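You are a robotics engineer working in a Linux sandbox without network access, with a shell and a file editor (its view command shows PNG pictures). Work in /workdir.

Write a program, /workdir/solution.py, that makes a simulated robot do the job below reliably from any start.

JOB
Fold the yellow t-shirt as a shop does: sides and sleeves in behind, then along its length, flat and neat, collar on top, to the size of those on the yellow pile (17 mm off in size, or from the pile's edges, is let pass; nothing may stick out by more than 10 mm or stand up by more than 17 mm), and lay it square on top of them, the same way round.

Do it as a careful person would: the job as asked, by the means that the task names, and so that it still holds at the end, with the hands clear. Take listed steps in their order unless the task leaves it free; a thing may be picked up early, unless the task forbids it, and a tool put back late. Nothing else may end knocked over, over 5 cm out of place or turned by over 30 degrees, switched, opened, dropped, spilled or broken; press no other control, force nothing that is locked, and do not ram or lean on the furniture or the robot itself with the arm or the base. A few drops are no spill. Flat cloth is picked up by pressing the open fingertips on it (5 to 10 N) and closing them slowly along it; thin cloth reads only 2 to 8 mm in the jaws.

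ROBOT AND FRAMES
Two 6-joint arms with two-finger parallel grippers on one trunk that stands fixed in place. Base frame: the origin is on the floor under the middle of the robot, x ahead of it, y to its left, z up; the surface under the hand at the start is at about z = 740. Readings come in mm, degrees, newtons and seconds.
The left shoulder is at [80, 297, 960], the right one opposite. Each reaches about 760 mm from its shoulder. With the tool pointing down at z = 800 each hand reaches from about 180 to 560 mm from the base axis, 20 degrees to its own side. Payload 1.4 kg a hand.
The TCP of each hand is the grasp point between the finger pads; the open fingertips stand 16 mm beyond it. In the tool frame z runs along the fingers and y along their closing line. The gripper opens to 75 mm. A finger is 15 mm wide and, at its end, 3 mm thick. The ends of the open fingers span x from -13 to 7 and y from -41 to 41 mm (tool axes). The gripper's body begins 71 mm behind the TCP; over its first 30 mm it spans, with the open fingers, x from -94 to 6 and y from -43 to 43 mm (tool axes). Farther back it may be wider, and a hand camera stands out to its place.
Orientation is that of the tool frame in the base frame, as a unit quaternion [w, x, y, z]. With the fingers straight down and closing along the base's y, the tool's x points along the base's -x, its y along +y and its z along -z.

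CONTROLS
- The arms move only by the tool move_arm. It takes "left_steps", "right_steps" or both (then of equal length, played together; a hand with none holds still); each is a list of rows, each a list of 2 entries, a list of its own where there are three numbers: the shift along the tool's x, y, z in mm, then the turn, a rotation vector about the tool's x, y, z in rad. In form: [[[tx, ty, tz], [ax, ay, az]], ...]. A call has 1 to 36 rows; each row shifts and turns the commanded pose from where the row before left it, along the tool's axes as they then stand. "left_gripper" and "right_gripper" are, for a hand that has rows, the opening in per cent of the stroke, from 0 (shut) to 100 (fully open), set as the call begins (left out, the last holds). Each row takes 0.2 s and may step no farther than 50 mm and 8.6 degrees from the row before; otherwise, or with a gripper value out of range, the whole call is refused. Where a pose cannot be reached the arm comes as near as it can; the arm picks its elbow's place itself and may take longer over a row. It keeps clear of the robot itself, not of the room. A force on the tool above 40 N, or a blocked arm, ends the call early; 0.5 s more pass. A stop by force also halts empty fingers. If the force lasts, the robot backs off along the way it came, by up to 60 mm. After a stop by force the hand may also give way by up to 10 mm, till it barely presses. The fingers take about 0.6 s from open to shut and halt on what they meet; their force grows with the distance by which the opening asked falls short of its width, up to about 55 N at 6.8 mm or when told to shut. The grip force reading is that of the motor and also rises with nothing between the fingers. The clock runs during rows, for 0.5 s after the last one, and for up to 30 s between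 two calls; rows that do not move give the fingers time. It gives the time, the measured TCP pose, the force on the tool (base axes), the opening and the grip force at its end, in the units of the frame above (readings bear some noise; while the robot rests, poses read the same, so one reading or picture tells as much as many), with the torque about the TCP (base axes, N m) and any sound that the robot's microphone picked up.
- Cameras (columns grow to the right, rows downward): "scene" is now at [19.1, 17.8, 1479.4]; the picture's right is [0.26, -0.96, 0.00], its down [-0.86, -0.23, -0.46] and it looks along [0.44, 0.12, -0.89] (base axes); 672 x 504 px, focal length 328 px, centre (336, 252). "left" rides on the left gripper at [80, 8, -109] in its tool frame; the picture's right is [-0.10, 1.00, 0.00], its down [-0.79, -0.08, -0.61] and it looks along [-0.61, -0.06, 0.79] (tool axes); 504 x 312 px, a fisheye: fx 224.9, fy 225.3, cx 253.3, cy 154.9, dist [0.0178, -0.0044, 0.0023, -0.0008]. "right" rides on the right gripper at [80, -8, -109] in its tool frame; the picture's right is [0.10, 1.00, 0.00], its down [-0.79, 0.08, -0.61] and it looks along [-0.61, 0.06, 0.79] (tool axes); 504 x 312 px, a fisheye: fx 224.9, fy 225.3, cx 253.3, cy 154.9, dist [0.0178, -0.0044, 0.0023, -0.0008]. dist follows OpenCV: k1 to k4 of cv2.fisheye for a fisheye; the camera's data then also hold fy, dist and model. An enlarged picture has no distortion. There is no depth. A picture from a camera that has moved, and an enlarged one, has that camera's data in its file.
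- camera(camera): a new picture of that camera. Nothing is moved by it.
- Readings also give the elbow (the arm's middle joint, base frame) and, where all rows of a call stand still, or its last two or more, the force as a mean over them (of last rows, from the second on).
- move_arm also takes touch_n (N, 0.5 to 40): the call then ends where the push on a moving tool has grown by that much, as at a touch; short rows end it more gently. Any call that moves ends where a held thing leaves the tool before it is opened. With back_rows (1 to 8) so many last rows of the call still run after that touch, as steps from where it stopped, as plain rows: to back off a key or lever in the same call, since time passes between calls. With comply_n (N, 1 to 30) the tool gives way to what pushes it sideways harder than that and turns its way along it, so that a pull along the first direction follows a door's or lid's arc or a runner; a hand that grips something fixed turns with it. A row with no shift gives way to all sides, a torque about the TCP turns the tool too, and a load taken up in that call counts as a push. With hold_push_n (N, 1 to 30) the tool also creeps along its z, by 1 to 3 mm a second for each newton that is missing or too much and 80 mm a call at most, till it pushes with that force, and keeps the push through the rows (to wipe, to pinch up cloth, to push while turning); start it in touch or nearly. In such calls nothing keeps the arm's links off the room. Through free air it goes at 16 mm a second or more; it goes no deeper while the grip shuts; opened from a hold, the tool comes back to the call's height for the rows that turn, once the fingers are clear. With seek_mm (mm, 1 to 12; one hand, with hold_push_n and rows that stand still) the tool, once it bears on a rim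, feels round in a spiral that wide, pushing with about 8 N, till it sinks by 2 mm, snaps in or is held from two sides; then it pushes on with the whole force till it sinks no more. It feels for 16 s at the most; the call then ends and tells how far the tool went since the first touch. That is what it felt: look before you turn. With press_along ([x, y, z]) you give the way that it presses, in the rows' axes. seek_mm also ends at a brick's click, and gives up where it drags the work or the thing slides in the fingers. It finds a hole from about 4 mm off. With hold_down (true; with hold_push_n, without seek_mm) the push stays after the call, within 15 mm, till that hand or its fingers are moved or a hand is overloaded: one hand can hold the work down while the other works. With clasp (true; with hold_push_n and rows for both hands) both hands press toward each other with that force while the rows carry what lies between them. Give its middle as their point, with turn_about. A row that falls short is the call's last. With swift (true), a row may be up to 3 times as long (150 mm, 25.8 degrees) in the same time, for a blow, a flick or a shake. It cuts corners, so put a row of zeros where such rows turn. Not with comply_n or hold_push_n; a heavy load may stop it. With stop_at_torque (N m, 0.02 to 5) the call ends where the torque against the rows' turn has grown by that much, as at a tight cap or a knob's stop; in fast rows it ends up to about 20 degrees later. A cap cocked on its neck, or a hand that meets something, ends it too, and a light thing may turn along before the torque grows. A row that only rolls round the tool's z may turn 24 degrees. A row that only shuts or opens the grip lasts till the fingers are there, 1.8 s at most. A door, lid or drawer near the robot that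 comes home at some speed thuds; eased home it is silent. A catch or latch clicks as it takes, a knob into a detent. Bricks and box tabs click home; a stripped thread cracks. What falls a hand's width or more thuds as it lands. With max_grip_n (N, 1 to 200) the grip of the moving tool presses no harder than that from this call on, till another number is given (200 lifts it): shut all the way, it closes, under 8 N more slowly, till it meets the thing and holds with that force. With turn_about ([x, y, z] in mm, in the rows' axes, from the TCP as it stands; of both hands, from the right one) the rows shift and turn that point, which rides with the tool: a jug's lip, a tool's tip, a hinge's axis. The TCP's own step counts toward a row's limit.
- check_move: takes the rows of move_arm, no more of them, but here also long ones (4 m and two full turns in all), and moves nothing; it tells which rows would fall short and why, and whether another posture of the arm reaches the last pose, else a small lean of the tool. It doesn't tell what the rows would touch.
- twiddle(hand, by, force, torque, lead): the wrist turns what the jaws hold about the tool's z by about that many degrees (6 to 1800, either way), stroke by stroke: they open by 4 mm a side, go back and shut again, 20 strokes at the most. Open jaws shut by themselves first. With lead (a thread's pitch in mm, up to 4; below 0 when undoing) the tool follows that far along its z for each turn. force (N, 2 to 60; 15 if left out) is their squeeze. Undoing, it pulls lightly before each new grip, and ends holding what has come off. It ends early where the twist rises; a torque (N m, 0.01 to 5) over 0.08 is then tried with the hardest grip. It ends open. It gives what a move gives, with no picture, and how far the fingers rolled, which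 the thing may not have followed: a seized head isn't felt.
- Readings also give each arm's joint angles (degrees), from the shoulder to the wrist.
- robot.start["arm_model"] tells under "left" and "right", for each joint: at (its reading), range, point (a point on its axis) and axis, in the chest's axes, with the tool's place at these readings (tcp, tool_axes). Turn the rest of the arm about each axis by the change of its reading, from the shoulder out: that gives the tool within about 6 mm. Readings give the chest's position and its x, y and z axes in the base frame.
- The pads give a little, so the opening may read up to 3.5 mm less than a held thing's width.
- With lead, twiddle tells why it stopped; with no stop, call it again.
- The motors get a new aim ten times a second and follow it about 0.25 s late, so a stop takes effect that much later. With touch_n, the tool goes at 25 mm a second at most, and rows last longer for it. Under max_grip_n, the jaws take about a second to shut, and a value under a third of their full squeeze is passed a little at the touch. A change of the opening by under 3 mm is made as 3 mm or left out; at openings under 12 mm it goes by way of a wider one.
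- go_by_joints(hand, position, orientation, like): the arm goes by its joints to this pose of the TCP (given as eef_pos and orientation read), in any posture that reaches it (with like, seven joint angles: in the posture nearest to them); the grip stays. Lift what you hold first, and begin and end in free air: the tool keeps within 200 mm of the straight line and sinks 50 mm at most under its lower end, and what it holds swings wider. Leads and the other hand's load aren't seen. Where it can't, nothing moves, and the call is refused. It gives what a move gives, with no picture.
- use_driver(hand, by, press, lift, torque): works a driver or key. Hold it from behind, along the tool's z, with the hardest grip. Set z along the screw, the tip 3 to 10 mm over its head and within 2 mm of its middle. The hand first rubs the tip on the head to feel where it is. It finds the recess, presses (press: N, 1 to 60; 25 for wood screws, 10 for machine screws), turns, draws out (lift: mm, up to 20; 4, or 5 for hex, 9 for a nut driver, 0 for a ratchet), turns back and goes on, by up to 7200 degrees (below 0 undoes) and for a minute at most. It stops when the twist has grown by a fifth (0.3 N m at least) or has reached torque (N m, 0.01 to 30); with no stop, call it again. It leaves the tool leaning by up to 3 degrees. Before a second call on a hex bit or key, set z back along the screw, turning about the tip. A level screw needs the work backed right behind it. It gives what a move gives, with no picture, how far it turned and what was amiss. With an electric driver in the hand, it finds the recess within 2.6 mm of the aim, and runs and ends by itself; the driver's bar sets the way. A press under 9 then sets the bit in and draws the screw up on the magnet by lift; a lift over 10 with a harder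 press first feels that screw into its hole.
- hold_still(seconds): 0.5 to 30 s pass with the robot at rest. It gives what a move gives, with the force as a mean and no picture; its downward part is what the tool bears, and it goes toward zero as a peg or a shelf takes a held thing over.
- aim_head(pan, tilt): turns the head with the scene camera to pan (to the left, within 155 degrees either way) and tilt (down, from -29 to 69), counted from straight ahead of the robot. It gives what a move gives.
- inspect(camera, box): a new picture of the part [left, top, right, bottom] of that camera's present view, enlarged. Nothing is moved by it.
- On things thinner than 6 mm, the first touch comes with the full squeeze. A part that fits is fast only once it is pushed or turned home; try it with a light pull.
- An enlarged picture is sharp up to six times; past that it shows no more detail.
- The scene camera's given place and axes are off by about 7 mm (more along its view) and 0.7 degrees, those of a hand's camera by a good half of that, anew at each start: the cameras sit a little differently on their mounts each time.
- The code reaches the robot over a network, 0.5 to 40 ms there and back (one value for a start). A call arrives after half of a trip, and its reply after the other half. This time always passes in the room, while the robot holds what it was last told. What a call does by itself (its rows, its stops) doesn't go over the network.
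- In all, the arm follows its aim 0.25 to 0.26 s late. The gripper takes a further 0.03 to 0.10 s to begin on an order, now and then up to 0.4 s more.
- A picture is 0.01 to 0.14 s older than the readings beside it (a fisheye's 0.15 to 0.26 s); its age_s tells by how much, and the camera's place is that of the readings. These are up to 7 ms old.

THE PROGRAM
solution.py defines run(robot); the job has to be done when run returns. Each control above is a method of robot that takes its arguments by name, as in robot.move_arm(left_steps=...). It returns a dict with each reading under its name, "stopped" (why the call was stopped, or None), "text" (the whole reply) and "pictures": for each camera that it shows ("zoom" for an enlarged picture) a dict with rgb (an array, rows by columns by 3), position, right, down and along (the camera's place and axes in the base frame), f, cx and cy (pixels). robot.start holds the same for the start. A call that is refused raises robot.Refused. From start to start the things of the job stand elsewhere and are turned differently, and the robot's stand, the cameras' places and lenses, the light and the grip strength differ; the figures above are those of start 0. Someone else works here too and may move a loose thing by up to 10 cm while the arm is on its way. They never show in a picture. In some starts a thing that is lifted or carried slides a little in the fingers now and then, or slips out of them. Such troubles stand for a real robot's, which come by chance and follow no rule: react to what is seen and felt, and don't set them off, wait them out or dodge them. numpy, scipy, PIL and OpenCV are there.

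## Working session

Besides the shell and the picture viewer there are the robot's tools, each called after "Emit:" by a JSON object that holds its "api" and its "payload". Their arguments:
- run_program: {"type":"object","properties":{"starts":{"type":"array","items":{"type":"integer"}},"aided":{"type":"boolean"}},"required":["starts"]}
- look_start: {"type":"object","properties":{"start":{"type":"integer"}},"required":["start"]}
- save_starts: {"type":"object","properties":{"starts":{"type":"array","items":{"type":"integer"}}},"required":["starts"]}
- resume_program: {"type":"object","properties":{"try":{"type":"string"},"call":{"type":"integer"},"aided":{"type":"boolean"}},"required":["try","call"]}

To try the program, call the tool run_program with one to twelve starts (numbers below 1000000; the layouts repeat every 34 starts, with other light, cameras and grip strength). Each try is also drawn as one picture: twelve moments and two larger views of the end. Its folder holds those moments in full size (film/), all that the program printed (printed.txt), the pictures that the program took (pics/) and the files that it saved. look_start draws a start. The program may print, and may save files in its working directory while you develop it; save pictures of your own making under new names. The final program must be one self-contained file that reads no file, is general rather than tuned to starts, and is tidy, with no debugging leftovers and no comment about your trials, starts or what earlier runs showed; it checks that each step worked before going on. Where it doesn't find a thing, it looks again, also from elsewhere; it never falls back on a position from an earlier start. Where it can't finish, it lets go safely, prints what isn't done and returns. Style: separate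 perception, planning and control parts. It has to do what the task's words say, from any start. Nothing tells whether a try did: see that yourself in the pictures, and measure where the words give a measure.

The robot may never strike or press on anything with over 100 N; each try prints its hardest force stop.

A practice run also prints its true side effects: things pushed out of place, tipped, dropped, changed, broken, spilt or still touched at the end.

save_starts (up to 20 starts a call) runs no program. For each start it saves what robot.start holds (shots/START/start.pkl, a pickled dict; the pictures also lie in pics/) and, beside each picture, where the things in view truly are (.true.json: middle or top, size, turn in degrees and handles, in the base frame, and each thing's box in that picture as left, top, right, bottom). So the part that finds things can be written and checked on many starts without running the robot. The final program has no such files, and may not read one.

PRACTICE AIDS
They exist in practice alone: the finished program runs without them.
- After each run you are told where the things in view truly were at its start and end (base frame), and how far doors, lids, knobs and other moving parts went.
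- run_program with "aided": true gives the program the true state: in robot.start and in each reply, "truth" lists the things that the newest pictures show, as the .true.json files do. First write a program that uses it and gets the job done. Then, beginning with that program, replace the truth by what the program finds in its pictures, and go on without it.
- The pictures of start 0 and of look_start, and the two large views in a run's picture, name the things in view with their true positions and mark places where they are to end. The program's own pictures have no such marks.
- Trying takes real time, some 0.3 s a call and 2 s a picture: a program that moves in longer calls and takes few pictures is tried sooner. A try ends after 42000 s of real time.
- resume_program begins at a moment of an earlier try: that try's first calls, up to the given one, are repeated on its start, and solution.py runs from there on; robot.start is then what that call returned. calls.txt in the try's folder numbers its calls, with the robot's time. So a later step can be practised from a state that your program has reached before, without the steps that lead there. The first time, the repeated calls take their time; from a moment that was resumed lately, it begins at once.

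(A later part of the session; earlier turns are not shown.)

```bash
cd /workdir/dev; cat job2.py p9.py
```

```text
PARK = {"left": Goal(np.array([150.0, 540, 1000]), 70, 10, slack=1), "right": Goal(np.array([90.0, -540, 1000]), -82, 10, slack=1)}
def above(xy, z=0.0): return np.r_[xy, TABLE_Z + z]
def wrap(degrees): return (degrees + 180) % 360 - 180
def between(a, b, shift, turn, length=432):
    mid = a.at(length / 2, 0) + shift * (b.at(length / 2, 0) - a.at(length / 2, 0))
    return centred(mid, a.angle + turn * (b.angle - a.angle), length)
def half_outline(hem, shoulder):
    """face down, with the flap on the +v side folded in"""
    return np.vstack([[(0, hem), (418, shoulder)], OUTLINE[OUTLINE[:, 1] < 80][:-1], [(0, -164.5)]])

PILE_HALF = np.array([108.0, 91.0])
PILE_RADIUS = 80.0

@dataclass
class Push:
    """A steady push on an edge of the pile (0 to 3), off its middle by the offset. The fields may be arrays."""
    edge: int
    length: float
    offset: float

    def slide(self, middle, angle, share=1.0):
        """The pile's middle (as a complex number) and angle after this share of the push; it slides along an arc."""
        done = self.length * share
        turn = -self.offset / PILE_RADIUS ** 2 * done
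        return (middle + np.exp(1j * (np.radians(angle + 90 * self.edge) + turn / 2)) * done * np.sinc(turn / 2 / np.pi),
                angle + np.degrees(turn))

    def contact(self, middle, angle, share, back=0.0):
        """Where the fingertips then are, and the way that they push (complex numbers)."""
        middle, angle = self.slide(middle, angle, share)
        way = np.exp(1j * np.radians(angle + 90 * self.edge))
        return middle + way * (1j * self.offset - PILE_HALF[self.edge % 2] - 9 - back), way

    def roomy(self, middle, angle, base, nearer):
        """Whether a hand that doesn't lean over the pile has the reach and the room for it, roughly."""
        fine = np.abs(self.offset) < PILE_HALF[1 - self.edge % 2] - 36
        for share, back in ((0.0, PUSH_START), (1.0, 0)):
            tip, way = self.contact(middle, angle, share, back)
            reach, bent = np.abs(tip - base), way / (tip - base) * np.abs(tip - base)
            fine = fine & (reach < 485 + 100 * np.maximum(bent.real, 0) + 80 * np.abs(bent.imag)) & (reach > 190)
            for corner in (tip - way * (130 + 55j), tip - way * (130 - 55j)):
                fine = fine & ((corner.real > PLATE[1, 0] + 10) | (np.abs(corner.imag) > PLATE[1, 1] + 10))
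        end = self.slide(middle, angle)[0]
        return fine & (np.real(end) > np.minimum(np.real(middle), 340) - nearer) & (np.imag(end) < -235)

    def goal(self, frame, stance, share, back=0.0, z=9.0):
        """The hand's goal; its stance is forehand (1) or backhand (-1), and a tilt."""
        middle = complex(*frame.at(PILE_HALF[0], 0))
        tip, _ = self.contact(middle, frame.angle, share, back)
        heading = wrap(frame.angle + 90 * (self.edge + 1 - stance[0])) + self.slide(middle, frame.angle, share)[1] - frame.angle
        return Goal(above((tip.real, tip.imag), z), heading, 26 * stance[0], stance[1], slack=0.05)

    def stance(self, chain, frame):
        """The best stance in which the hand doesn't lean over the pile, or None."""
        rated = []
        for side in (1, -1):
            start = self.goal(frame, (side, 0), 0)
            outward = np.sign((start.tip - chain.points[0])[:2] @ direction(start.heading + 90))
            for tilt in (0, 11, 22):
                q, least = None, 90.0
                for share, back in ((0, PUSH_START), (0.5, 0), (1, 0)):
                    goal = self.goal(frame, (side, outward * tilt), share, back)
                    q, _ = chain.solve(goal, q)
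                    got = chain.goal(q, goal.heading)
                    fits = np.linalg.norm(got.tip - goal.tip) < 2 and abs(got.tilt - goal.tilt) < 5 and abs(got.heading - goal.heading) < 7
                    least = min(least, got.lean * side if fits else -90)
                rated.append((min(least, 18) - 0.7 * tilt, least, (side, outward * tilt)))
                if least > 10: break
        return max((r for r in rated if r[1] > -4), default=[None])[-1]

PUSH_START = 22.0
def plan_push(chain, frame, miss, nearer=10):
    """The first of the one or two pushes that best bring the miss down, with its stance; None if none is worth it."""
    options = Push(*(a.ravel() for a in np.meshgrid(np.arange(4), np.r_[20:100:11, 112:330:16], np.linspace(-70, 70, 15))))
    effort = 8 + 0.05 * options.length + 6 * (options.edge % 2 == 0)
    base, middle = complex(*chain.points[0, :2]), complex(*frame.at(PILE_HALF[0], 0))
    first = np.nonzero(options.roomy(middle, frame.angle, base, nearer))[0]
    halfway = [a[first, None] for a in options.slide(middle, frame.angle)]
    then = np.where(options.roomy(*halfway, base, nearer), effort + miss(*options.slide(*halfway)), np.inf).min(1)
    cost = effort[first] + np.minimum(miss(*halfway)[:, 0], then + 12)
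    for i in np.argsort(cost)[:40]:
        if cost[i] > miss(middle, frame.angle) - 8:
            break
        push = Push(*(a[first[i]] for a in astuple(options)))
        stance = push.stance(chain, frame)
        if stance:
            return push, stance
    return None

def tow_legs(S, got, held, length, Q, top=320, hem_u=185):
    lean = {"left": 35, "right": 0}
    middle = np.mean([got[h][0] for h in got])
    def pair(xy, angle, z, slack=0.5):
        F = Frame(xy, angle)
        return {h: Goal(above(F.at(got[h][0] - middle, got[h][1] + 3 * np.sign(got[h][1])), z), angle + 90, lean[h], slack=slack) for h in HANDS}
    up, back = PILE_Z - TABLE_Z, Q.angle - 180
    tow = hem_u - (held - top) - 30
    entry = Q.at(265, 45)
    start = S.at(middle, 0)
    rest = held - hem_u
    end = 224 - (length - held) - 4
    return [[pair(start - S.u * 8, S.angle, 50), pair(start + 0.25 * (entry - start) - S.u * 40, S.angle, 200),
             pair(entry, S.angle + 0.7 * (back - S.angle), up + top), pair(Q.at(210, 0), back, up + top)],
            [pair(Q.at(tow, 0), back, up + top)], [pair(Q.at(-8, 0), back, up + rest)],
            [pair(Q.at(end * np.sin(a) - 8 * np.cos(a), 0), back, up + 30 + (rest - 30) * np.cos(a) * (1 - 0.1 * np.sin(2 * a))) for a in np.radians([20, 40, 60, 78, 90])]]

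class Job:
    def __init__(self, robot):
        self.robot, self.m = robot, Motion(robot)
        robot.aim_head(pan=-10, tilt=60)
        self.scene = None
    def zoom(self, poly, z=750):
        px = self.scene.project(np.c_[poly, np.full(len(poly), z)])
        mid, half = (px.max(0) + px.min(0)) / 2, ((px.max(0) - px.min(0)) / 2 / (4, 3)).max() * np.array([4, 3])
        half = np.minimum(half, (336, 252)); mid = np.clip(mid, half, (672, 504) - half)
        r = self.robot.inspect(camera="scene", box=[int(x) for x in np.r_[mid - half, mid + half]])
        for t in r.get("truth", []):
            if "own_corners" in t: note(f"  TRUTH top {t['top_z']} own {t['own_corners']} neck {t.get('neck')} corners {t['corners']}".replace(".0", ""))
            elif "folded" in t["name"]: note(f"  SLAB {t['centre']} {t['yaw'] + 90} tilt {t['tilt']}".replace(".0", ""))
        return Camera(r["pictures"]["zoom"])
    def look(self, poly=None, z=CLOTH_Z):
        self.m.travel(PARK)
        if poly is None:
            self.scene = Camera(self.robot.camera(camera="scene")["pictures"]["scene"])
        self.view = View([self.scene] if poly is None else [self.zoom(poly)], z)
        return self.view
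    def calibrate(self, hands, field, z=CLOTH_Z):
        for h in hands:
            cam = Camera(self.robot.camera(camera=h)["pictures"][h]); a = self.m.arms[h]
            a.learn_fingers(cam); a.learn_place(cam, self.view.grid, field, z)
    def cost(self, hand, goals):
        q, total = None, 0.0
        for goal in goals:
            q, miss = self.m.chains[hand].solve(goal, q); total += miss
        return total
    def best(self, hand, ways):
        costs = [self.cost(hand, way) for way in ways]; note(f"  costs {hand} {np.round(costs).astype(int)}")
        return ways[int(np.argmin(costs))]
    def press(self, goals, harder=0):
        m = self.m
        out = {h: (g.tip - m.chains[h].points[0]) * (1, 1, 0) for h, g in goals.items()}
        reach = {h: np.linalg.norm(o) for h, o in out.items()}
        down = {h: -UP - out[h] / reach[h] * 0.004 * max(reach[h] - 470, 0) for h in goals}
        depth = {h: np.interp(reach[h], (200, 350, 560), (8, 13, 17)) + harder for h in goals}
        m.glide([goals, {h: g.but(down[h] * depth[h]) for h, g in goals.items()}], step=12)
        for _ in range(2):
            more = {h: depth[h] - (m.arms[h].tip[2] - m.arms[h].goal.tip[2]) for h in goals}
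            more = {h: m.arms[h].goal.but(down[h] * d) for h, d in more.items() if d > 4}
            if more: note("  deeper " + str(list(more))); m.glide([more], step=12)
        state(m, "press", goals)
    def pinch(self, goals, field, opening=40, z=CLOTH_Z):
        m = self.m
        m.travel({h: g.but(UP * 70) for h, g in goals.items()}, opening)
        if field is not None: self.calibrate(goals, field, z)
        m.glide([{h: g.but(UP * 28) for h, g in goals.items()}], step=15)
        todo = dict(goals)
        for attempt in range(3):
            self.press(todo, 2 * attempt)
            m.grip(todo, 0, max_grip_n=40)
            note("  landed " + str({h: ((m.arms[h].tip - goals[h].tip).round(1), m.arms[h].opening) for h in todo}))
            todo = {h: g for h, g in todo.items() if m.arms[h].opening < 0.8}
            if not todo: return True
            note("  MISSED " + str(list(todo)))
            m.glide([{h: g.but(UP * 22) for h, g in todo.items()}], step=15)
            m.grip(todo, opening + 10 * attempt + 10)
        return False
    def release(self, ways, opening=40, sweep=None):
        m = self.m
        state(m, "laid", ways)
        m.grip(ways, opening)
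        route = [{h: m.arms[h].goal.but(sweep[h] * s + UP * sweep[h][2] * (1 - s)) for h in ways} for s in (0.15, 1)] if sweep else [{h: m.arms[h].goal for h in ways}]
        m.glide(route[:2 * bool(sweep)] + [{h: route[-1][h].but(w, slack=0.5) for h, w in ways.items()}], step=20)
    def turn(self, shape, F1, field):
        m = self.m; F0 = shape.frame
        frames = [between(F0, F1, min(1, 1.8 * s), s) for s in np.linspace(0, 1, 7)]
        def way(heading, uv, lean):
            return [Goal(above(F.at(*uv), 10 if i else 2), heading + F.angle - F0.angle, lean, slack=0.6 if i else 0) for i, F in enumerate(frames)]
        chosen = {}
        for h, holds, lean in (("left", [(30, 135)], 5), ("right", [(362, -165), (325, -205), (280, -185), (230, -135)], 20)):
            for hold in holds:
                uv = F0.local(shape.at(*hold))
                chosen[h] = self.best(h, [way(x, uv, lean)[::3] for x in range(-60, 141, 20)])
                if self.cost(h, chosen[h]) < 25: break
            note(f"  hold {h} {hold} heading {chosen[h][0].heading}")
        self.pinch({h: w[0] for h, w in chosen.items()}, field)
        ways = {h: way(w[0].heading, F0.local(m.arms[h].tip[:2]), w[0].lean) for h, w in chosen.items()}
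        m.glide([{h: w[0].but(UP * 10) for h, w in ways.items()}] + [{h: w[i] for h, w in ways.items()} for i in range(1, len(frames))], step=25)
        self.release({h: UP * 55 for h in ways})
    def flip(self, shape, G, hem, shoulder, field, taut=10, top=340):
        m = self.m; F = shape.frame
        spots = {"left": (26, -hem), "right": (394, -shoulder)}
        g = {h: Goal(above(shape.at(*spots[h]), 2), F.angle + 180, 12) for h in HANDS}
        self.pinch(g, field)
        span = np.linalg.norm((m.arms["left"].tip - m.arms["right"].tip)[:2]) + taut
        end = {"left": np.array([26, hem * 0.96]), "right": np.array([26 + span, shoulder * 0.97])}
        def line(back, z, slack=1.0):
            return {h: Goal(above(G.at(end[h][0], end[h][1] - back), z), G.angle + 180, 12, slack=slack) for h in HANDS}
        first = {h: g[h].but(np.r_[F.v * 20, 60], slack=.5) for h in HANDS}
        m.glide([first, line(335, top)], step=35)
        state(m, "top"); self.zoom(rect(G, -60, 500, 330), 900)
        m.glide([line(250, 235), line(45, 38), line(0, 14, .5)], step=25)
        self.release({h: np.r_[G.v * 12, 55] for h in g})
    def fold_over(self, shape, edge, field, margin=20, sweep_z=12, opening=36):
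        """fold the near flap over so that its edge comes to v = edge(u)"""
        m = self.m; F = shape.frame
        inside = {"left": 30, "right": margin}
        rim = {"left": (16, -164.5), "right": (329, -255)}
        g = {h: Goal(above(shape.at(*rim[h]) + F.v * (inside[h] - opening / 2), 2), F.angle + 180, 8) for h in HANDS}
        self.pinch(g, field, opening)
        got = {h: F.local(m.arms[h].tip[:2]) for h in g}; note(f"  got {got}")
        def arc(a, z=None):
            goals = {}
            for h in HANDS:
                u = got[h][0]; r = edge(u) - got[h][1]
                v = edge(u) - r * np.cos(a) - {"left": 14, "right": 16}[h] * a / np.pi
                goals[h] = replace(g[h], tip=above(F.at(u, v), z if z is not None else 8 + 0.8 * r * np.sin(a) + 22 * a / np.pi), slack=.4)
            return goals
        m.glide([arc(a) for a in np.radians([25, 55, 90, 125, 155, 175])] + [arc(np.pi, 18)], step=22)
        self.release({h: np.r_[F.v * 12, 50] for h in g}, 24, {"left": np.r_[F.v * 30, -5], "right": np.r_[F.v * 50, sweep_z - 18]})
    def push(self, Q, push, stance):
        m = self.m; arm = m.arms["right"]
        middle, angle = push.slide(complex(*Q.at(108, 0)), Q.angle)
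        note(f"  push {push.edge} {push.length:.0f} {push.offset:.0f} stance {stance[0]} {stance[1]:.0f} from {Q.at(108, 0)} {Q.angle:.1f} to {middle:.0f} {angle:.1f}")
        opening = np.interp(abs(stance[1]), (0, 11, 22), (60, 44, 28)); opening = min(opening, 2 * (PILE_HALF[1 - push.edge % 2] - 14 - abs(push.offset)))
        rise = (opening / 2 + 3) * abs(np.sin(np.radians(stance[1])))
        start = push.goal(Q, stance, 0, PUSH_START, rise)
        m.travel({"right": start.but(UP * 85)}, opening)
        m.glide([{"right": start.but(UP * 28)}], step=20)
        self.press({"right": start}, -3)
        if arm.tip[2] > start.tip[2] + 18:
            note("  BLOCKED"); m.glide([{"right": start.but(UP * 90)}]); return Q
        arm.learn_touch(start.tip[2])
        m.glide([{"right": start.but(UP * 6)}] + [{"right": push.goal(Q, stance, s, 0, rise + 7)} for s in np.linspace(0, 1, int(push.length / 20) + 2)], step=16)
        state(m, "pushed", ["right"])
        m.glide([{"right": push.goal(Q, stance, 1, 22, 16)}, {"right": push.goal(Q, stance, 1, 40, 95).but(slack=0.5)}], step=25)
        return centred((middle.real, middle.imag), angle, 216)
    def tow_fold(self, S, length, corners, Q, field, inside=26, top=320, hem_u=185, sweep_z=26, opening=40):
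        m = self.m
        lean = {"left": 35, "right": 0}
        g = {h: Goal(above(S.at(corners[h][0] - inside + opening / 2, corners[h][1]), 2), S.angle + 90, lean[h], slack=0.05) for h in HANDS}
        self.pinch(g, field, opening, 748)
        got = {h: S.local(m.arms[h].tip[:2]) for h in g}; note(f"  got {got}")
        held = np.mean([corners[h][0] for h in g]) - inside + 4
        for name, leg in zip(("lifted", "towed", "stood", "turned"), tow_legs(S, got, held, length, Q, top, hem_u)):
            m.glide(leg, step=23); state(m, name); self.zoom(rect(Q, -100, 450, 260), 830)
        self.release({h: np.r_[Q.u * 12, 50] for h in g}, 26, {h: np.r_[Q.u * 45, sweep_z - 30] for h in g})

def near(middle, angle, room=(0, 0, 0), pull=0.0):
    def miss(at, turned):
        off = np.abs([np.real(at) - middle[0], np.imag(at) - middle[1], 2 * (turned - angle)])
        return np.sqrt(sum(np.maximum(o - r, 0) ** 2 for o, r in zip(off, np.array(room) * (1, 1, 2)))) + pull * np.sqrt((off ** 2).sum(0))
    return miss

def workplace(strip):
    """How far a place of the pile is from one where both hands can lay the strip on it."""
    def miss(at, angle):
        corner = at + np.exp(1j * np.radians(angle)) * complex(*PILE_HALF)
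        local = np.abs((corner - complex(*strip.at(215, 0))) / complex(*strip.u) + 0j)
        corner = (corner - complex(*strip.at(215, 0))) / complex(*strip.u)
        gap = np.hypot(np.maximum(np.abs(corner.real) - 215, 0), np.maximum(np.abs(corner.imag) - 95, 0))
        beyond = [305 - np.real(at), np.real(at) - 450, -265 - np.imag(at), 2 * (3 - angle), 2 * (angle - 28), 2 * (62 - gap)]
        return np.sqrt(sum(np.maximum(b, 0) ** 2 for b in beyond)) + 0.12 * np.hypot(np.abs(at - (375 - 240j)), 3 * (angle - 18))
    return miss

def run(robot):
    J = Job(robot); m = J.m
    view = J.look(); F, share = find_flat_shirt(view)
    Q, share = find_pile(view, F.at(*OUTLINE.T))
    def shape_of(F, outline, name):
        view = J.look(rect(F, -60, 500, 300)); mask = view.blob(rect(F, 0, 400))
        s = Shape(view.contour(mask), F, outline)
        note(f"{name}: shift {F.local(s.frame.origin)} {s.frame.angle - F.angle:.1f} share {s.share:.2f} strain {s.strain:.1f}")
        keep(name, view, s.frame, [s.at(*along_outline(outline, 10).T)])
        return s, mask, view.grid.distance(mask)
    s, mask, field = shape_of(F, OUTLINE, "0")
    T = centred((490, 165), -88, 432)
    J.turn(s, T, field)
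    s, mask, field = shape_of(T, OUTLINE, "1")
    hem, shoulder = 86, 97
    G = centred((510, 175), -115, 432)
    J.flip(s, G, hem, shoulder, field, taut=[8, 16][VAR // 4 % 2])
    s, mask, field = shape_of(G, half_outline(hem, shoulder), "2")
    F = s.frame
    u, v = side_edge(J.view, mask, F, 1, (10, 400)); line = line_fit(u, v); note(f"  far edge {v[::43]}")
    J.fold_over(s, lambda u: np.polyval(line, u) - np.interp(u, (0, 400), (172, 190)), field, margin=[18, 26][VAR % 2], sweep_z=[10, 16][VAR // 2 % 2])
    strip = rect(F, 0, 430, 110)
    def pile(Q, other):
        J.look(rect(Q, -120, 350, 220))
        Q, share = find_pile(J.view, other); note(f"PILE {Q.at(114.5, 0)} {Q.angle:.1f} share {share:.2f}"); return Q
    home = Q = pile(Q, strip)
    miss = workplace(F)
    for attempt in range(3):
        plan = plan_push(m.chains["right"], Q, miss)
        if plan is None: break
        Q = pile(J.push(Q, *plan), strip)
    view = J.look(rect(F, -60, 500, 250), 748); mask = view.blob(rect(F, 0, 400)) & (view.grid.fill(rect(Q, -25, 240, 125)) == 0)
    S = square_up(view, mask, F, 440)
    (ul, vl), (ur, vr) = side_edge(view, mask, S, 1, (10, 400)), side_edge(view, mask, S, -1, (10, 400))
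    ev, eu = end_edge(view, mask, S, 1, (-85, 85)); length = np.percentile(eu, 95)
    corners = {h: (np.interp(v, ev, eu), v) for h, v in (("left", np.median(vr[-40:-10]) + 17), ("right", np.median(vl[-40:-10]) - 17))}
    note(f"3: shift {F.local(S.origin)} {S.angle - F.angle:.1f} left {vl[::43]} right {vr[::43]} length {length} corners {np.array(list(corners.values())).ravel()}")
    keep("3", view, S, [rect(S, 0, 428)], u=(-40, 470), v=(-140, 140))
    S = Frame(S.origin, wrap(S.angle))
    J.tow_fold(S, length, corners, Q, view.grid.distance(mask), inside=[26, 34][VAR // 3 % 2], top=[320, 260][VAR // 6 % 2])
    view = J.look(rect(Q, -100, 330, 200), 790)
    keep("4", view, Q, [rect(Q, 0, 229)], z=792, u=(-60, 300), v=(-180, 180))
    miss = near(home.at(108, 0), home.angle)
    for attempt in range(2):
        plan = plan_push(m.chains["right"], Q, miss, 60)
        if plan is None: break
        Q = J.push(Q, *plan)
        view = J.look(rect(Q, -100, 330, 200), 790)
        keep("5", view, Q, [rect(Q, 0, 229)], z=792, u=(-60, 300), v=(-180, 180))
    state(m, "end")
```

```bash
cd /workdir/dev; cat job1.py; cat job4.py p11.py; cat t23.py t24.py; cat fake.py; cat /tmp/fk.sh; cat tops.py zs.py
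```

```text
PARK = {"left": Goal(np.array([150.0, 540, 1000]), 70, 10, slack=1), "right": Goal(np.array([90.0, -540, 1000]), -82, 10, slack=1)}
def above(xy, z=0.0): return np.r_[xy, TABLE_Z + z]
def centred(x, y, angle, length=432): return Frame(np.array([x, y]) - length / 2 * direction(angle), angle)
def between(a, b, shift, turn, length=432):
    mid = a.at(length / 2, 0) + shift * (b.at(length / 2, 0) - a.at(length / 2, 0))
    return centred(*mid, a.angle + turn * (b.angle - a.angle), length)
def half_outline(hem, shoulder):
    """face down, with the flap on the +v side folded in"""
    return np.vstack([[(0, hem), (418, shoulder)], OUTLINE[OUTLINE[:, 1] < 80][:-1], [(0, -164.5)]])

class Job:
    def __init__(self, robot):
        self.robot, self.m = robot, Motion(robot)
        robot.aim_head(pan=-10, tilt=60)
        self.scene = None
    def zoom(self, poly, z=750):
        px = self.scene.project(np.c_[poly, np.full(len(poly), z)])
        mid, half = (px.max(0) + px.min(0)) / 2, ((px.max(0) - px.min(0)) / 2 / (4, 3)).max() * np.array([4, 3])
        half = np.minimum(half, (336, 252)); mid = np.clip(mid, half, (672, 504) - half)
        r = self.robot.inspect(camera="scene", box=[int(x) for x in np.r_[mid - half, mid + half]])
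        for t in r.get("truth", []):
            if "own_corners" in t: self.shirt = t; note(f"  TRUTH { {k: v for k, v in t.items() if k not in (chr(98)+chr(111)+chr(120), chr(110)+chr(97)+chr(109)+chr(101))} }".replace(".0", ""))
        return Camera(r["pictures"]["zoom"])
    def look(self, poly=None, z=CLOTH_Z):
        self.m.travel(PARK)
        if self.scene is None:
            r = self.robot.camera(camera="scene"); self.truth = r.get("truth")
            self.scene = Camera(r["pictures"]["scene"])
        self.view = View([self.scene] if poly is None else [self.zoom(poly)], z)
        return self.view
    def calibrate(self, hands, field, z=CLOTH_Z):
        for h in hands:
            cam = Camera(self.robot.camera(camera=h)["pictures"][h]); a = self.m.arms[h]
            a.learn_fingers(cam); a.learn_place(cam, self.view.grid, field, z)
    def cost(self, hand, goals):
        q, total = None, 0.0
        for goal in goals:
            q, miss = self.m.chains[hand].solve(goal, q); total += miss
        return total
    def best(self, hand, ways):
        costs = [self.cost(hand, way) for way in ways]; note(f"  costs {hand} {np.round(costs).astype(int)}")
        return ways[int(np.argmin(costs))]
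    def pinch(self, goals, field, opening=40, press=14, z=CLOTH_Z):
        m = self.m
        m.travel({h: g.but(UP * 70) for h, g in goals.items()}, opening)
        if field is not None: self.calibrate(goals, field, z)
        m.glide([{h: g.but(UP * 28) for h, g in goals.items()}], step=15)
        todo = dict(goals)
        def down(h):
            out = (goals[h].tip - m.chains[h].points[0]) * (1, 1, 0); reach = np.linalg.norm(out)
            return -UP - out / reach * 0.004 * max(reach - 470, 0)
        for attempt in range(3):
            m.glide([todo, {h: g.but(down(h) * press) for h, g in todo.items()}], step=12)
            for _ in range(2):
                more = {h: press + 2 * attempt - (m.arms[h].tip[2] - m.arms[h].goal.tip[2]) for h in todo}
                more = {h: m.arms[h].goal.but(down(h) * d) for h, d in more.items() if d > 4}
                if more: note("  deeper " + str(list(more))); m.glide([more], step=12)
            state(m, "press", todo)
            m.grip(todo, 0, max_grip_n=40)
            state(m, "shut", todo)
            note("  landed " + str({h: (m.arms[h].tip - goals[h].tip).round(1) for h in todo}))
            todo = {h: g for h, g in todo.items() if m.arms[h].opening < 0.8}
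            if not todo: return True
            note("  MISSED " + str(list(todo)))
            m.glide([{h: g.but(UP * 22) for h, g in todo.items()}], step=15)
            m.grip(todo, opening + 8)
        return False
    def release(self, ways, opening=40):
        m = self.m
        state(m, "laid", ways)
        m.grip(ways, opening)
        m.glide([{h: m.arms[h].goal.but(w, slack=0.5) for h, w in ways.items()}], step=25)
    def turn(self, shape, F1, field):
        m = self.m; F0 = shape.frame
        frames = [between(F0, F1, min(1, 1.8 * s), s) for s in np.linspace(0, 1, 7)]
        def way(heading, uv, lean):
            return [Goal(above(F.at(*uv), 10 if i else 2), heading + F.angle - F0.angle, lean, slack=0.6 if i else 0) for i, F in enumerate(frames)]
        chosen = {}
        for h, holds, lean in (("left", [(30, 135)], 5), ("right", [(362, -165), (325, -205), (280, -185), (230, -135)], 20)):
            for hold in holds:
                uv = F0.local(shape.at(*hold))
                chosen[h] = self.best(h, [way(x, uv, lean)[::3] for x in range(-60, 141, 20)])
                if self.cost(h, chosen[h]) < 25: break
            note(f"  hold {h} {hold} heading {chosen[h][0].heading}")
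        self.pinch({h: w[0] for h, w in chosen.items()}, field)
        ways = {h: way(w[0].heading, F0.local(m.arms[h].tip[:2]), w[0].lean) for h, w in chosen.items()}
        m.glide([{h: w[0].but(UP * 10) for h, w in ways.items()}] + [{h: w[i] for h, w in ways.items()} for i in range(1, len(frames))], step=25)
        self.release({h: UP * 55 for h in ways})
    def flip(self, shape, G, hem, shoulder, field):
        m = self.m; F = shape.frame
        spots = {"left": (26, -hem), "right": (394, -shoulder)}; turn = {"left": 0, "right": 180}
        g = {h: Goal(above(shape.at(*spots[h]), 2), F.angle + turn[h], 12) for h in HANDS}
        self.pinch(g, field)
        span = np.linalg.norm((m.arms["left"].tip - m.arms["right"].tip)[:2]) + 4
        end = {"left": G.at(26, hem * 0.96), "right": G.at(26 + span, shoulder * 0.97)}
        def line(x_left, x_right, z, slack=1.0):
            left = end["left"] + G.v * (x_left - end["left"][0]) / G.v[0]
            way = np.array([x_right - x_left, -np.sqrt(span ** 2 - (x_right - x_left) ** 2)])
            return {h: Goal(above(left + way * (h == "right"), z), bearing(way) + turn[h], 12, slack=slack) for h in HANDS}
        xl, xr = end["left"][0], end["right"][0]
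        first = {h: g[h].but(np.r_[F.v * 20, 60], slack=.5) for h in HANDS}
        m.glide([first, line(232, 250, 340)], step=35)
        state(m, "top"); self.zoom(rect(G, -60, 500, 330), 900)
        m.glide([line(245, 350, 235), line(xl - 45, xr - 45, 38), line(xl, xr, 14, .5)], step=25)
        self.release({h: np.r_[G.v * 12, 55] for h in g})
    def fold_over(self, shape, edge, style, field):
        """fold the near flap over so that its edge comes to v = edge(u)"""
        m = self.m; F = shape.frame
        spots = {"left": (16, -150), "right": (324, -239)}
        turn = {"across": {"left": 0, "right": 180}, "along": {"left": 90, "right": 90}}[style]
        lean = {"across": 8, "along": -12}[style]
        g = {h: Goal(above(shape.at(*spots[h]), 2), F.angle + turn[h], lean) for h in HANDS}
        self.pinch(g, field)
        got = {h: F.local(m.arms[h].tip[:2]) for h in g}; note(f"  got {got}")
        def arc(a, z=None):
            goals = {}
            for h in HANDS:
                u = got[h][0]; r = edge(u) - got[h][1]
                v = edge(u) - r * np.cos(a) - {"left": 14, "right": 18}[h] * a / np.pi
                goals[h] = replace(g[h], tip=above(F.at(u, v), z if z is not None else 8 + 0.8 * r * np.sin(a) + 22 * a / np.pi), slack=.4)
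            return goals
        m.glide([arc(a) for a in np.radians([25, 55, 90, 125, 155, 175])] + [arc(np.pi, 20)], step=22)
        self.release({h: np.r_[F.v * 18, 50] for h in g})
    def fold_length(self, F, collar, width, style, field, keep_len=232):
        m = self.m
        if style == "one":
            g = {"right": Goal(above(F.at(collar - 26, 0), 2), F.angle + 90, 20)}
        else:
            g = {"left": Goal(above(F.at(collar - 38, width / 2 - 12), 2), F.angle + style[0], 30, slack=0.05),
                 "right": Goal(above(F.at(collar - 36, -width / 2 + 14), 2), F.angle + style[1], 20, slack=0.05)}
        self.pinch(g, field, z=748, opening=46)
        got = {h: F.local(m.arms[h].tip[:2]) for h in g}; note(f"  got {got}")
        fold = collar - keep_len - 6
        def arc(a, z=None):
            goals = {}
            for h in g:
                r = got[h][0] - fold
                goals[h] = replace(g[h], tip=above(F.at(fold + r * np.cos(a) + 22 * a / np.pi, got[h][1]), z if z is not None else 8 + 0.8 * r * np.sin(a) + 26 * a / np.pi), slack=.5)
            return goals
        m.glide([arc(a) for a in np.radians([15, 40, 65, 90])], step=25)
        state(m, "mid", g); self.zoom(rect(F, -60, 500, 250), 800)
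        m.glide([arc(a) for a in np.radians([115, 140, 160, 175])] + [arc(np.pi, 22)], step=22)
        self.zoom(rect(F, -100, 300, 200), 760)
        self.release({h: np.r_[-F.u * 25 + F.v * 8 * np.sign(got[h][1]), 50] for h in g})
        return Frame(F.at(fold + 6, 0), F.angle + 180)
    def drag(self, K, Q, field, lift=16, lead=360, bend=0.0):
        m = self.m
        spot = np.array([13.0, -80]); start, end = K.at(*spot), Q.at(*spot)
        pull = bearing(spot - (112, 0))
        a0, a1 = K.angle + pull, Q.angle + pull + bend
        entry = end - lead * direction(a1); d = np.linalg.norm(entry - start)
        ctrl = [start, start + 0.25 * d * direction(a0 - 25), entry - 0.2 * d * direction(a1 + 25), entry]
        t = np.linspace(0, 1, 12)[:, None]
        path = np.vstack([(1 - t) ** 3 * ctrl[0] + 3 * (1 - t) ** 2 * t * ctrl[1] + 3 * (1 - t) * t ** 2 * ctrl[2] + t ** 3 * ctrl[3], np.linspace(entry, end, 10)[1:]])
        angle, angles = K.angle, [K.angle]
        for a, b in zip(path, path[1:]):
            angle += np.degrees(np.linalg.norm(b - a) / 178 * np.sin(np.radians(bearing(b - a) - angle - pull))); angles.append(angle)
        note(f"  drag path {path[::4].round().tolist()} predicted angle error {angle - Q.angle:.1f}")
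        def height(p):
            out = np.linalg.norm(np.maximum(np.abs(Q.local(p) - (114.5, 0)) - (114.5, 94.5), 0))
            return 22 + (42 + lift - 22 + 10) * np.clip((170 - out) / 120, 0, 1)
        def way(heading):
            return [Goal(above(p, height(p) if i else 2), heading + (a - K.angle) * (0.8 if i else 0), 25, slack=0.7 if i else 0.02) for i, (p, a) in enumerate(zip(path, angles))]
        heading = self.best("right", [way(x)[::5] for x in range(20, 101, 20)])[0].heading
        goals = way(heading); note(f"  heading {heading} pull {a0:.0f}")
        self.pinch({"right": goals[0]}, field, z=755, opening=60)
        m.glide([{"right": goals[0].but(UP * 20)}] + [{"right": g} for g in goals[1:12]], step=25); self.zoom(rect(Q, -100, 500, 350))
        m.glide([{"right": g} for g in goals[12:17]], step=20); self.zoom(rect(Q, -100, 400, 250))
        m.glide([{"right": g} for g in goals[17:]] + [{"right": replace(goals[-1], tip=above(end, 50))}], step=15); self.zoom(rect(Q, -100, 330, 200))
        self.release({"right": np.r_[direction(a1) * 25, 50]}, 55)

def fit_box(view, mask, frame):
    """frame (origin in the middle of its near end), length and width of the rectangle that the cloth's edge follows"""
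    edge = view.contour(mask)
    (_, _, _) = cv2.minAreaRect(edge.astype(np.float32))
    local = frame.local(edge); lo, hi = np.percentile(local, 8, 0), np.percentile(local, 92, 0)
    def gaps(x):
        return (np.abs(Frame(x[:2], x[2]).local(edge)) - x[3:]).max(1)
    x = np.r_[frame.at(*(lo + hi) / 2), frame.angle, (hi - lo) / 2]
    for width in (10, 3): x = least_squares(gaps, x, loss="cauchy", f_scale=width, x_scale=[1, 1, .4, 1, 1]).x
    return Frame(x[:2] - x[3] * direction(x[2]), x[2]), 2 * x[3], 2 * x[4]

SIDE = {"left": 1, "right": -1}
def folded_outline(hem, shoulder):
    """face up, with the flap on the +v side folded under"""
    return np.vstack([[(0, -hem), (0, 164.5)], HALF_OUTLINE[1:], HALF_OUTLINE[-2:-6:-1] * (1, -1), [(418, -shoulder)]])[::-1] * (1, -1)

def bezier(points, shares):
    s = np.asarray(shares)[:, None]
    return sum(k * s ** i * (1 - s) ** (3 - i) * p for i, (k, p) in enumerate(zip((1, 3, 3, 1), points)))

class Job4(Job):
    def turn(self, shape, F1, field):
        m = self.m; F0 = shape.frame
        frames = [between(F0, F1, min(1, 1.8 * s), s) for s in np.linspace(0, 1, 7)]
        def way(heading, uv, lean):
            return [Goal(above(F.at(*uv), 10 if i else 2), heading + F.angle - F0.angle, lean, slack=0.6 if i else 0) for i, F in enumerate(frames)]
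        chosen = {}
        for h, holds, lean in (("right", [(30, -135), (60, -135)], 8), ("left", [(362, 165), (325, 205), (280, 185), (230, 135)], 20)):
            for hold in holds:
                uv = F0.local(shape.at(*hold))
                chosen[h] = self.best(h, [way(x, uv, lean)[::3] for x in range(-100, 41, 20)])
                if self.cost(h, chosen[h]) < 25: break
            note(f"  hold {h} {hold} heading {chosen[h][0].heading}")
        self.pinch({h: w[0] for h, w in chosen.items()}, field)
        ways = {h: way(w[0].heading, F0.local(m.arms[h].tip[:2]), w[0].lean) for h, w in chosen.items()}
        m.glide([{h: w[0].but(UP * 10) for h, w in ways.items()}] + [{h: w[i] for h, w in ways.items()} for i in range(1, len(frames))], step=25)
        self.release({h: UP * 55 for h in ways})
    def fold_under(self, F, side, spots, field, rise, back, drag=0, taut=10):
        """side: of the fold line (1 left, -1 right); rise: (inward, height) points on the way up"""
        m = self.m
        g = {}
        for h in HANDS:
            tip = above(spots[h], 2)
            ways = [[Goal(tip, wrap(F.angle + turn + off), 8)] for turn in (0, 180) for off in (0, -12, 12, -24, 24)]
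            costs = [self.cost(h, w) + 0.25 * abs(off) + self.cost(h, [w[0].but(np.r_[-side * F.v * rise[-1][0], rise[-1][1]], slack=0.5)]) for w, off in zip(ways, (0, -12, 12, -24, 24) * 2)]
            g[h] = ways[int(np.argmin(costs))][0]; note(f"  under {h} heading {g[h].heading:.0f} costs {np.round(costs).astype(int)}")
        self.pinch(g, field)
        got = {h: F.local(m.arms[h].tip[:2]) for h in g}
        def line(w, z, slack=0.5, share=1.0):
            return {h: replace(g[h], tip=above(F.at(got[h][0] + SIDE[h] * taut / 2 * share, got[h][1] - side * w), z), slack=slack) for h in HANDS}
        m.glide([line(*rise[0], share=0.3)] + [line(*p) for p in rise[1:]], step=30)
        m.glide([line(*back), line(16, 24, 0.3)] + [line(14 - drag, 22, 0.3)] * bool(drag) + [line(4 - drag, 14, 0.2, 0.5)], step=25)
        self.release({h: np.r_[side * F.v * 12, 55] for h in g})
    def pair(self, spots, headings, yaws=(0, -11, 11, -22, 22), leans=(0, 8, 16, 24, 30, -8, -16)):
        """Upright grips at both spots, as near to the headings as the room between the arms allows."""
        ways = {h: [] for h in HANDS}
        for h in HANDS:
            chain = self.m.chains[h]
            for heading, yaw in ((a, b) for a in headings[h] for b in yaws):
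                q = None
                for lean in leans:
                    goal = Goal(above(spots[h], 2), wrap(heading + yaw), lean)
                    q, miss = chain.solve(goal, q)
                    ways[h].append((miss + (yaw / 19) ** 2 + (lean / 20) ** 2, goal, chain.balls(q)))
        cost, a, b = min(((a[0] + b[0] + max(ARM_GAP + 3 - ball_gaps(a[2], b[2]).min(), 0), a[1], b[1]) for a in ways["left"] for b in ways["right"]), key=lambda r: r[0])
        note(f"  pair cost {cost:.1f} left {a.tip.round()} {a.heading:.0f}/{a.lean} right {b.tip.round()} {b.heading:.0f}/{b.lean} gap {solve_both(self.m.chains, dict(left=a, right=b), {})[1:]}")
        return {"left": a, "right": b}
    def take_sides(self, S, at, edges, field, opening, inside, z=748, free=False):
        g = self.pair({h: S.at(at, edges[h] - SIDE[h] * inside) for h in HANDS}, {"left": [S.angle - 180], "right": [S.angle, S.angle - 180][:1 + free]})
        self.pinch(g, field, opening, z)
        got = {h: S.local(self.m.arms[h].tip[:2]) - (at, 0) for h in g}; note(f"  got {got} edges {edges}")
        span = {h: np.clip(SIDE[h] * got[h][1], SIDE[h] * edges[h] - inside - 6, SIDE[h] * edges[h] - 6) for h in g}
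        def ridge(F, u, z, pitch=0, slack=0.6):
            return {h: replace(g[h], tip=above(F.at(u, SIDE[h] * (span[h] + 3)), z), heading=g[h].heading + F.angle - S.angle,
                               lean=g[h].lean + np.sign(direction(g[h].heading) @ S.u) * pitch, slack=slack) for h in HANDS}
        return ridge
    def let_go(self, F, opening):
        self.release({h: np.r_[F.v * SIDE[h] * 10, 55] for h in HANDS}, opening)
    def tuck(self, S, at, ridge, pitch):
        m = self.m; high = at + 20
        m.glide([ridge(S, at + 8, 40, 0.3 * pitch), ridge(S, at + 28, high, pitch)], step=25)
        state(m, "top"); self.zoom(rect(S, -60, 300, 180), 800)
        m.glide([ridge(S, at + 5, high - 8, pitch), ridge(S, 12, 30, 0.5 * pitch, 0.4), ridge(S, -12, 22, 0.3 * pitch, 0.3)], step=22)
        return Frame(S.at(-22, 0), S.angle)
    def roll(self, S, at, ridge, pitch, high=95):
        return [ridge(S, at - 5, 40, 0.3 * pitch), ridge(S, 0.6 * at, high, pitch), ridge(S, 0, high, pitch), ridge(S, -0.75 * at, 62, 0.5 * pitch)]
    def onto(self, K, ridge, Q, u, heights, pitch=0, bulge=190):
        """From the frame K (origin between the grips) on a curve to the place u on the pile."""
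        start, end = K.origin, Q.at(u + 25, 0)
        path = bezier([start, start - K.u * 0.3 * np.linalg.norm(end - start), end + Q.u * bulge, end], np.linspace(0, 1, 200))
        gone = np.r_[0, np.cumsum(np.linalg.norm(np.diff(path, axis=0), axis=1))]
        angles = np.degrees(np.unwrap(np.arctan2(*-np.gradient(path, axis=0).T[::-1])))
        angles = ndimage.gaussian_filter1d(np.interp(np.arange(-40, gone[-1] + 26), gone, angles), 35, mode="nearest")[40:]
        angles = angles + np.linspace(K.angle - angles[0], Q.angle - angles[-1], len(angles))
        note(f"  path {gone[-1]:.0f} angles {angles[::40].round()}")
        route = []
        for d in np.r_[5, np.linspace(0, gone[-1], int(gone[-1] / 22) + 1)[1:]]:
            place = [np.interp(d, gone, c) for c in path.T]
            route.append(ridge(Frame(place, angles[int(d)]), 0, np.interp(d, *heights), pitch * np.interp(d, (0, 50, 120, 220), (0, 1, 1, 0))))
        return route + [ridge(Q, u + 6, 64), ridge(Q, u, 54, slack=0.4)]

def run(robot):
    J = Job4(robot); m = J.m
    view = J.look(); F, share = find_flat_shirt(view)
    home, share = find_pile(view, F.at(*OUTLINE.T)); Q = home
    def shape_of(F, outline, name):
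        view = J.look(rect(F, -60, 500, 300)); mask = view.blob(rect(F, 0, 400)) & (view.grid.fill(rect(Q, -20, 235, 112)) == 0)
        s = Shape(view.contour(mask), F, outline)
        note(f"{name}: shift {F.local(s.frame.origin)} {s.frame.angle - F.angle:.1f} share {s.share:.2f} strain {s.strain:.1f}")
        keep(name, view, s.frame, [s.at(*along_outline(outline, 10).T)])
        return s, mask, view.grid.distance(mask)
    s, mask, field = shape_of(F, OUTLINE, "0")
    drag = 60
    T = centred((442, 165), 82, 432)
    J.turn(s, T, field)
    s, mask, field = shape_of(T, OUTLINE, "1")
    hem, shoulder = 87, 88
    F = s.frame
    J.fold_under(F, 1, {"right": s.at(24, hem), "left": s.at(396, shoulder)}, field, [(15, 50), (70, 145), (150, 193)], (145, 165), drag)
    s, mask, field = shape_of(Frame(F.at(0, drag), F.angle), folded_outline(hem, shoulder), "2")
    F = s.frame
    u, v = side_edge(J.view, mask, F, 1, (10, 400)); line = line_fit(u, v); note(f"  near edge {v[::43]}")
    spots = {}
    for h, at, width in (("right", 24, 174), ("left", 396, 174)):
        u = F.local(s.at(at, -88))[0]; spots[h] = F.at(u, np.polyval(line, u) - width)
    radius = 166
    J.fold_under(F, -1, spots, field, [(178 - radius * np.cos(a), 4 + radius * np.sin(a)) for a in np.radians([15, 40, 65, 88])], (160, 156))
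    def measure(F, length, z, name):
        view = J.look(rect(F, -60, length + 60, 200), z); mask = view.blob(rect(F, 0, length - 30)) & (view.grid.fill(rect(Q, -20, 235, 112)) == 0)
        S = square_up(view, mask, F, length)
        (ul, vl), (ur, vr) = side_edge(view, mask, S, 1, (10, length - 35)), side_edge(view, mask, S, -1, (10, length - 35))
        ev, eu = end_edge(view, mask, S, 1, (-85, 85)); end = np.percentile(eu, 95); k = len(vl) // 9
        note(f"{name}: at {S.origin} {S.angle:.1f} shift {F.local(S.origin)} {S.angle - F.angle:.1f} left {vl[::k]} right {vr[::k]} end {eu[::17]}")
        keep(name, view, S, [rect(S, 0, length)], z=z, u=(-60, 450), v=(-160, 160))
        return S, end, {"left": (ul, vl), "right": (ur, vr)}, view.grid.distance(mask)
    def pile(Q, other):
        J.look(rect(Q, -120, 350, 220))
        Q, share = find_pile(J.view, other); note(f"PILE {Q.at(108, 0)} {Q.angle:.1f} share {share:.2f}"); return Q
    def bring(Q, miss, other):
        for attempt in range(3):
            plan = plan_push(m.chains["right"], Q, miss)
            if plan is None: break
            Q = pile(J.push(Q, *plan), other)
        return Q
    strip = rect(F, 0, 430, 100)
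    home = pile(Q, strip)
    Q = bring(home, near((400, -345), 14, (15, 10, 8), 0.1) if VAR % 2 else near((400, -315), 20, (15, 12, 10), 0.1), strip)
    S, end, sides, field = measure(F, 430, 748, "3")
    opening, inside = [(36, 12), (30, 17), (44, 18)][VAR % 3]
    pitch, first, again = [0, 35][VAR // 3 % 2], [100, 118][VAR // 6 % 2], VAR % 2
    note(f"VARIANT opening {opening} inside {inside} pitch {pitch} first {first} again {again}")
    def edges(at): return {h: float(np.interp(at, *sides[h])) for h in HANDS}
    K = J.tuck(S, first, J.take_sides(S, first, edges(first), field, opening, inside, free=True), pitch)
    J.let_go(S, opening)
    S, end, sides, field = measure(K, end - first + 10, 750, "4")
    at = end - 229 + 12
    ridge = J.take_sides(S, at, edges(at), field, opening, inside, free=again)
    if again:
        route = J.roll(S, at, ridge, pitch)
        m.glide(route[:3], step=25); state(m, "top"); J.zoom(rect(S, -100, 300, 180), 800)
        m.glide(route[3:] + [ridge(S, -at + 5, 34), ridge(S, -at - 8, 26, slack=0.3)], step=22)
        J.let_go(S, opening)
        K, end, sides, field = measure(Frame(S.at(-at - 20, 0), S.angle), 229, 755, "5")
        ridge = J.take_sides(K, 22, edges(30), field, 44, 16, 755)
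        m.glide(J.onto(Frame(K.at(22, 0), K.angle), ridge, Q, 108 - end / 2 + 18, ((5, 30), (50, 72))), step=25)
    else:
        route = J.onto(Frame(S.at(at, 0), S.angle), ridge, Q, 6, ((5, 0.4 * at, at, 1.8 * at), (40, 95, 95, 72)), pitch)
        m.glide(route[:6], step=25); state(m, "top"); J.zoom(rect(S, -100, 300, 180), 800)
        m.glide(route[6:], step=25)
    J.let_go(Q, opening)
    view = J.look(rect(Q, -100, 330, 200), 790)
    keep("6", view, Q, [rect(Q, -6, 223)], z=792, u=(-60, 450), v=(-160, 160))
    state(m, "end")
import pickle,numpy as np,sys,os
exec(open('head.py').read()+open('per.py').read()+open('kin.py').read())
st=pickle.load(open('/workdir/shots/0/start.pkl','rb'))
ch={h:Chain(st,h) for h in HANDS}
def cands(h,xy,base,yaws,leans):
    out=[]
    for turn in (0,180):
        for yaw in yaws:
            q=None
            for lean in leans:
                g=Goal(np.r_[xy,742.],(base+turn+yaw+180)%360-180,lean)
                q,miss=ch[h].solve(g,q)
                got=ch[h].goal(q,g.heading)
                if miss<3 and abs(got.lean-lean)<3 and abs(got.heading-g.heading)<3: out.append((g.heading,yaw,lean,ch[h].balls(q)))
                else: q=None
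    return out
for th,c in [(-90,(450,-60)),(-100,(440,-50)),(-100,(440,-90)),(-115,(420,-20)),(-115,(420,-70)),(-125,(400,-50)),(-125,(360,-60)),(-140,(350,-60))]:
    F=Frame(c,th); w=78
    sp={h:F.at(-25,w*s) for h,s in (('left',-1),('right',1))}
    C={h:cands(h,sp[h],th+90,(-30,-15,0,15,30),(0,10,20,30,40,50,-10,-20,-30)) for h in HANDS}
    res=[]
    for a in C['left']:
        for b in C['right']:
            gap=ball_gaps(a[3],b[3]).min()
            if gap>37: res.append(((a[1]**2+b[1]**2)/15**2*.6+(a[2]**2+b[2]**2)/20**2,a[:3],b[:3],round(gap)))
    res.sort(key=lambda r:r[0])
    f=lambda rs,n=1:[(round(r[0],1),)+r[1:] for r in rs[:n]]
    print(th,c,f(res,3),'no yaw',f([r for r in res if r[2][1]==0==r[1][1]]),flush=True)
import pickle,numpy as np,sys,os
exec(open('t23.py').read().split('for th,c in')[0])
for th in map(int,sys.argv[1].split(',')):
  for c in [(300,-60),(300,60),(370,-60),(370,60),(440,-60),(440,60)]:
    F=Frame(c,th); w=78
    best=[]
    for sw in (1,-1):
        sp={h:F.at(0,w*s*sw) for h,s in (('left',-1),('right',1))}
        if sp['left'][1]<sp['right'][1]-60: continue
        C={h:cands(h,sp[h],th+90,(-20,0,20),(0,12,24,36,48,-12,-24,-36)) for h in HANDS}
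        for a in C['left']:
            for b in C['right']:
                gap=ball_gaps(a[3],b[3]).min()
                if gap>37: best.append((round((a[1]**2+b[1]**2)/15**2*.6+(a[2]**2+b[2]**2)/20**2,1),sw,a[:3],b[:3],round(gap)))
    best.sort(key=lambda r:r[0])
    print(th,c,best[:2],flush=True)
"""dry run: perfect arms, still pictures"""
import sys,os,pickle,json,numpy as np
os.makedirs('/tmp/fake_start'+sys.argv[1],exist_ok=True); os.chdir('/tmp/fake_start'+sys.argv[1]); open('log.txt','w')
exec(open('/workdir/solution.py').read())
s=int(sys.argv[1])%34
class R:
    class Refused(Exception): pass
    def __init__(self):
        self.start=pickle.load(open(f'/workdir/shots/{s}/start.pkl','rb')); self.r=dict(self.start); self.r['stopped']=None
        self.r['truth']=json.load(open(f'/workdir/shots/{s}/pics/000_scene.true.json'))['things']
        self.C={h:Chain(self.start,h) for h in HANDS}; self.q={h:self.C[h].zero.copy() for h in HANDS}; self.cmd={h:(self.C[h].tcp,self.C[h].tool) for h in HANDS}
    def aim_head(self,**k): return self.r
    def hold_still(self,**k): return self.r
    def camera(self,camera): return self.r
    def inspect(self,camera,box): return dict(self.r,pictures={'zoom':self.r['pictures']['scene']})
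    def move_arm(self,**k):
        self.n=getattr(self,"n",0)+1
        for h in HANDS:
            if h+'_steps' not in k: continue
            assert len(k[h+'_steps'])<=36
            for sh,tu in k[h+'_steps']:
                assert np.linalg.norm(sh)<=50 and np.linalg.norm(tu)<=.15
                p,T=self.cmd[h]; self.cmd[h]=p,T=p+T@sh,T@Rot.from_rotvec(tu).as_matrix()
                for _ in range(4):
                    a,A,pts,ax=self.C[h].forward(self.q[h]); Jm=np.vstack([cross(ax,a-pts).T,ax.T*100])
                    self.q[h]=self.q[h]+np.linalg.solve(Jm.T@Jm+np.eye(6),Jm.T@np.r_[p-a,100*Rot.from_matrix(T@A.T).as_rotvec()])
            a,A,_,_=self.C[h].forward(self.q[h]); d=np.degrees(self.q[h])
            self.r[h+'_joint angles']=[d[0],d[1],0,*d[2:]]; self.r[h+'_eef_pos']=a; x=Rot.from_matrix(A).as_quat(); self.r[h+'_orientation']=[x[3],*x[:3]]
            if h+'_gripper' in k: self.r[h+'_opening']=max(k[h+'_gripper']*.75,2.5)
            n=len(k[h+'_steps'])
        self.r['t']+=n*.2+.5
        return dict(self.r)
FRICTION=FRICTION*0
Arm.learn_place=lambda *a,**k:True; Arm.learn_fingers=lambda *a,**k:None

_n=[0]; _S=Shape
class Shape:
    share=1.;strain=0.
    def __init__(self,edge,frame,outline): self.frame=frame
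    def at(self,u,v): return self.frame.at(u,v)
def side_edge(view,mask,frame,side,r): u=np.arange(*r,dtype=float); return u,np.full(len(u),90.*side)
def square_up(view,mask,frame,length): _n[0]=length; return frame
def end_edge(view,mask,frame,end,r): v=np.arange(*r,dtype=float); return v,np.full(len(v),float(_n[0]) if end>0 else 0.)
def fit_box(view,mask,frame): return frame,229,189
View.blob=lambda self,near,z=None: self.grid.fill(near)>0
_r=R(); _t=_r.r['truth']; _Q=[centred(_t[1]['centre'][:2],_t[1]['yaw']+90,229) if len(_t)>1 else centred((409,-442),-17,229)]
find_pile=lambda view,other:(_Q[0],1.0)
_push=Job.push
def _p(self,Q,*a): _Q[0]=_push(self,Q,*a); return _Q[0]
Job.push=_p
Job.press=lambda self,goals,harder=0: self.m.glide([goals])
run(_r); print('t',_r.r['t'])
#!/bin/sh
cd /workdir/dev
for s in "$@"; do echo "== $s"; python3 fake.py $s 2>&1 | tail -3; grep -E "hard|heading |travel|SHORT| push |^[0-9]:|roll|pair|path|hold" /tmp/fake_start$s/log.txt | sed -E 's/^([0-9]:).*/\1/' | cut -c1-200; done
import sys,glob,os,numpy as np,cv2
from viz import sheet
from PIL import Image
# tops.py RUN names(comma) width [starts]
runs=sorted(glob.glob(f'/workdir/runs/{sys.argv[1]}_start*'),key=lambda p:int(p.split('start')[-1].split('_')[0]))
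if len(sys.argv)>4: runs=[r for r in runs if r.split('start')[-1] in sys.argv[4].split(',')]
names=sys.argv[2].split(','); w=int(sys.argv[3]); ims=[]
runs=[r for r in runs if any(os.path.exists(f'{r}/top_{n}.png') for n in names)]
for r in runs:
    for n in names:
        f=f'{r}/top_{n}.png'
        i=np.array(Image.open(f).convert('RGB')) if os.path.exists(f) else np.zeros((560,560,3),np.uint8)
        i=cv2.resize(i,(w,int(w*i.shape[0]/i.shape[1])),interpolation=cv2.INTER_AREA); cv2.putText(i,r.split('start')[-1]+':'+n,(3,14),0,.5,(255,255,255),2); cv2.putText(i,r.split('start')[-1]+':'+n,(3,14),0,.5,(0,0,0),1); ims.append(i)
cols=max(1,1700//w//len(names))*len(names)
sheet(ims,'/tmp/a.png',cols)
import sys,glob,numpy as np,cv2
from viz import sheet
from PIL import Image
# zs.py RUN starts indices width cols [pattern]
ims=[];w=int(sys.argv[4]);pat=sys.argv[6] if len(sys.argv)>6 else 'pics/*zoom.png'
for s in sys.argv[2].split(','):
    fs=sorted(glob.glob(f'/workdir/runs/{sys.argv[1]}_start{s}*/{pat}'))
    for k in sys.argv[3].split(','):
        i=np.array(Image.open(fs[int(k)]).convert('RGB')); i=cv2.resize(i,(w,w*i.shape[0]//i.shape[1]),interpolation=cv2.INTER_AREA)
        cv2.putText(i,f'{s}:{k}',(3,14),0,.5,(255,255,255),2); cv2.putText(i,f'{s}:{k}',(3,14),0,.5,(0,0,0),1); ims.append(i)
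sheet(ims,'/tmp/a.png',int(sys.argv[5]))
```

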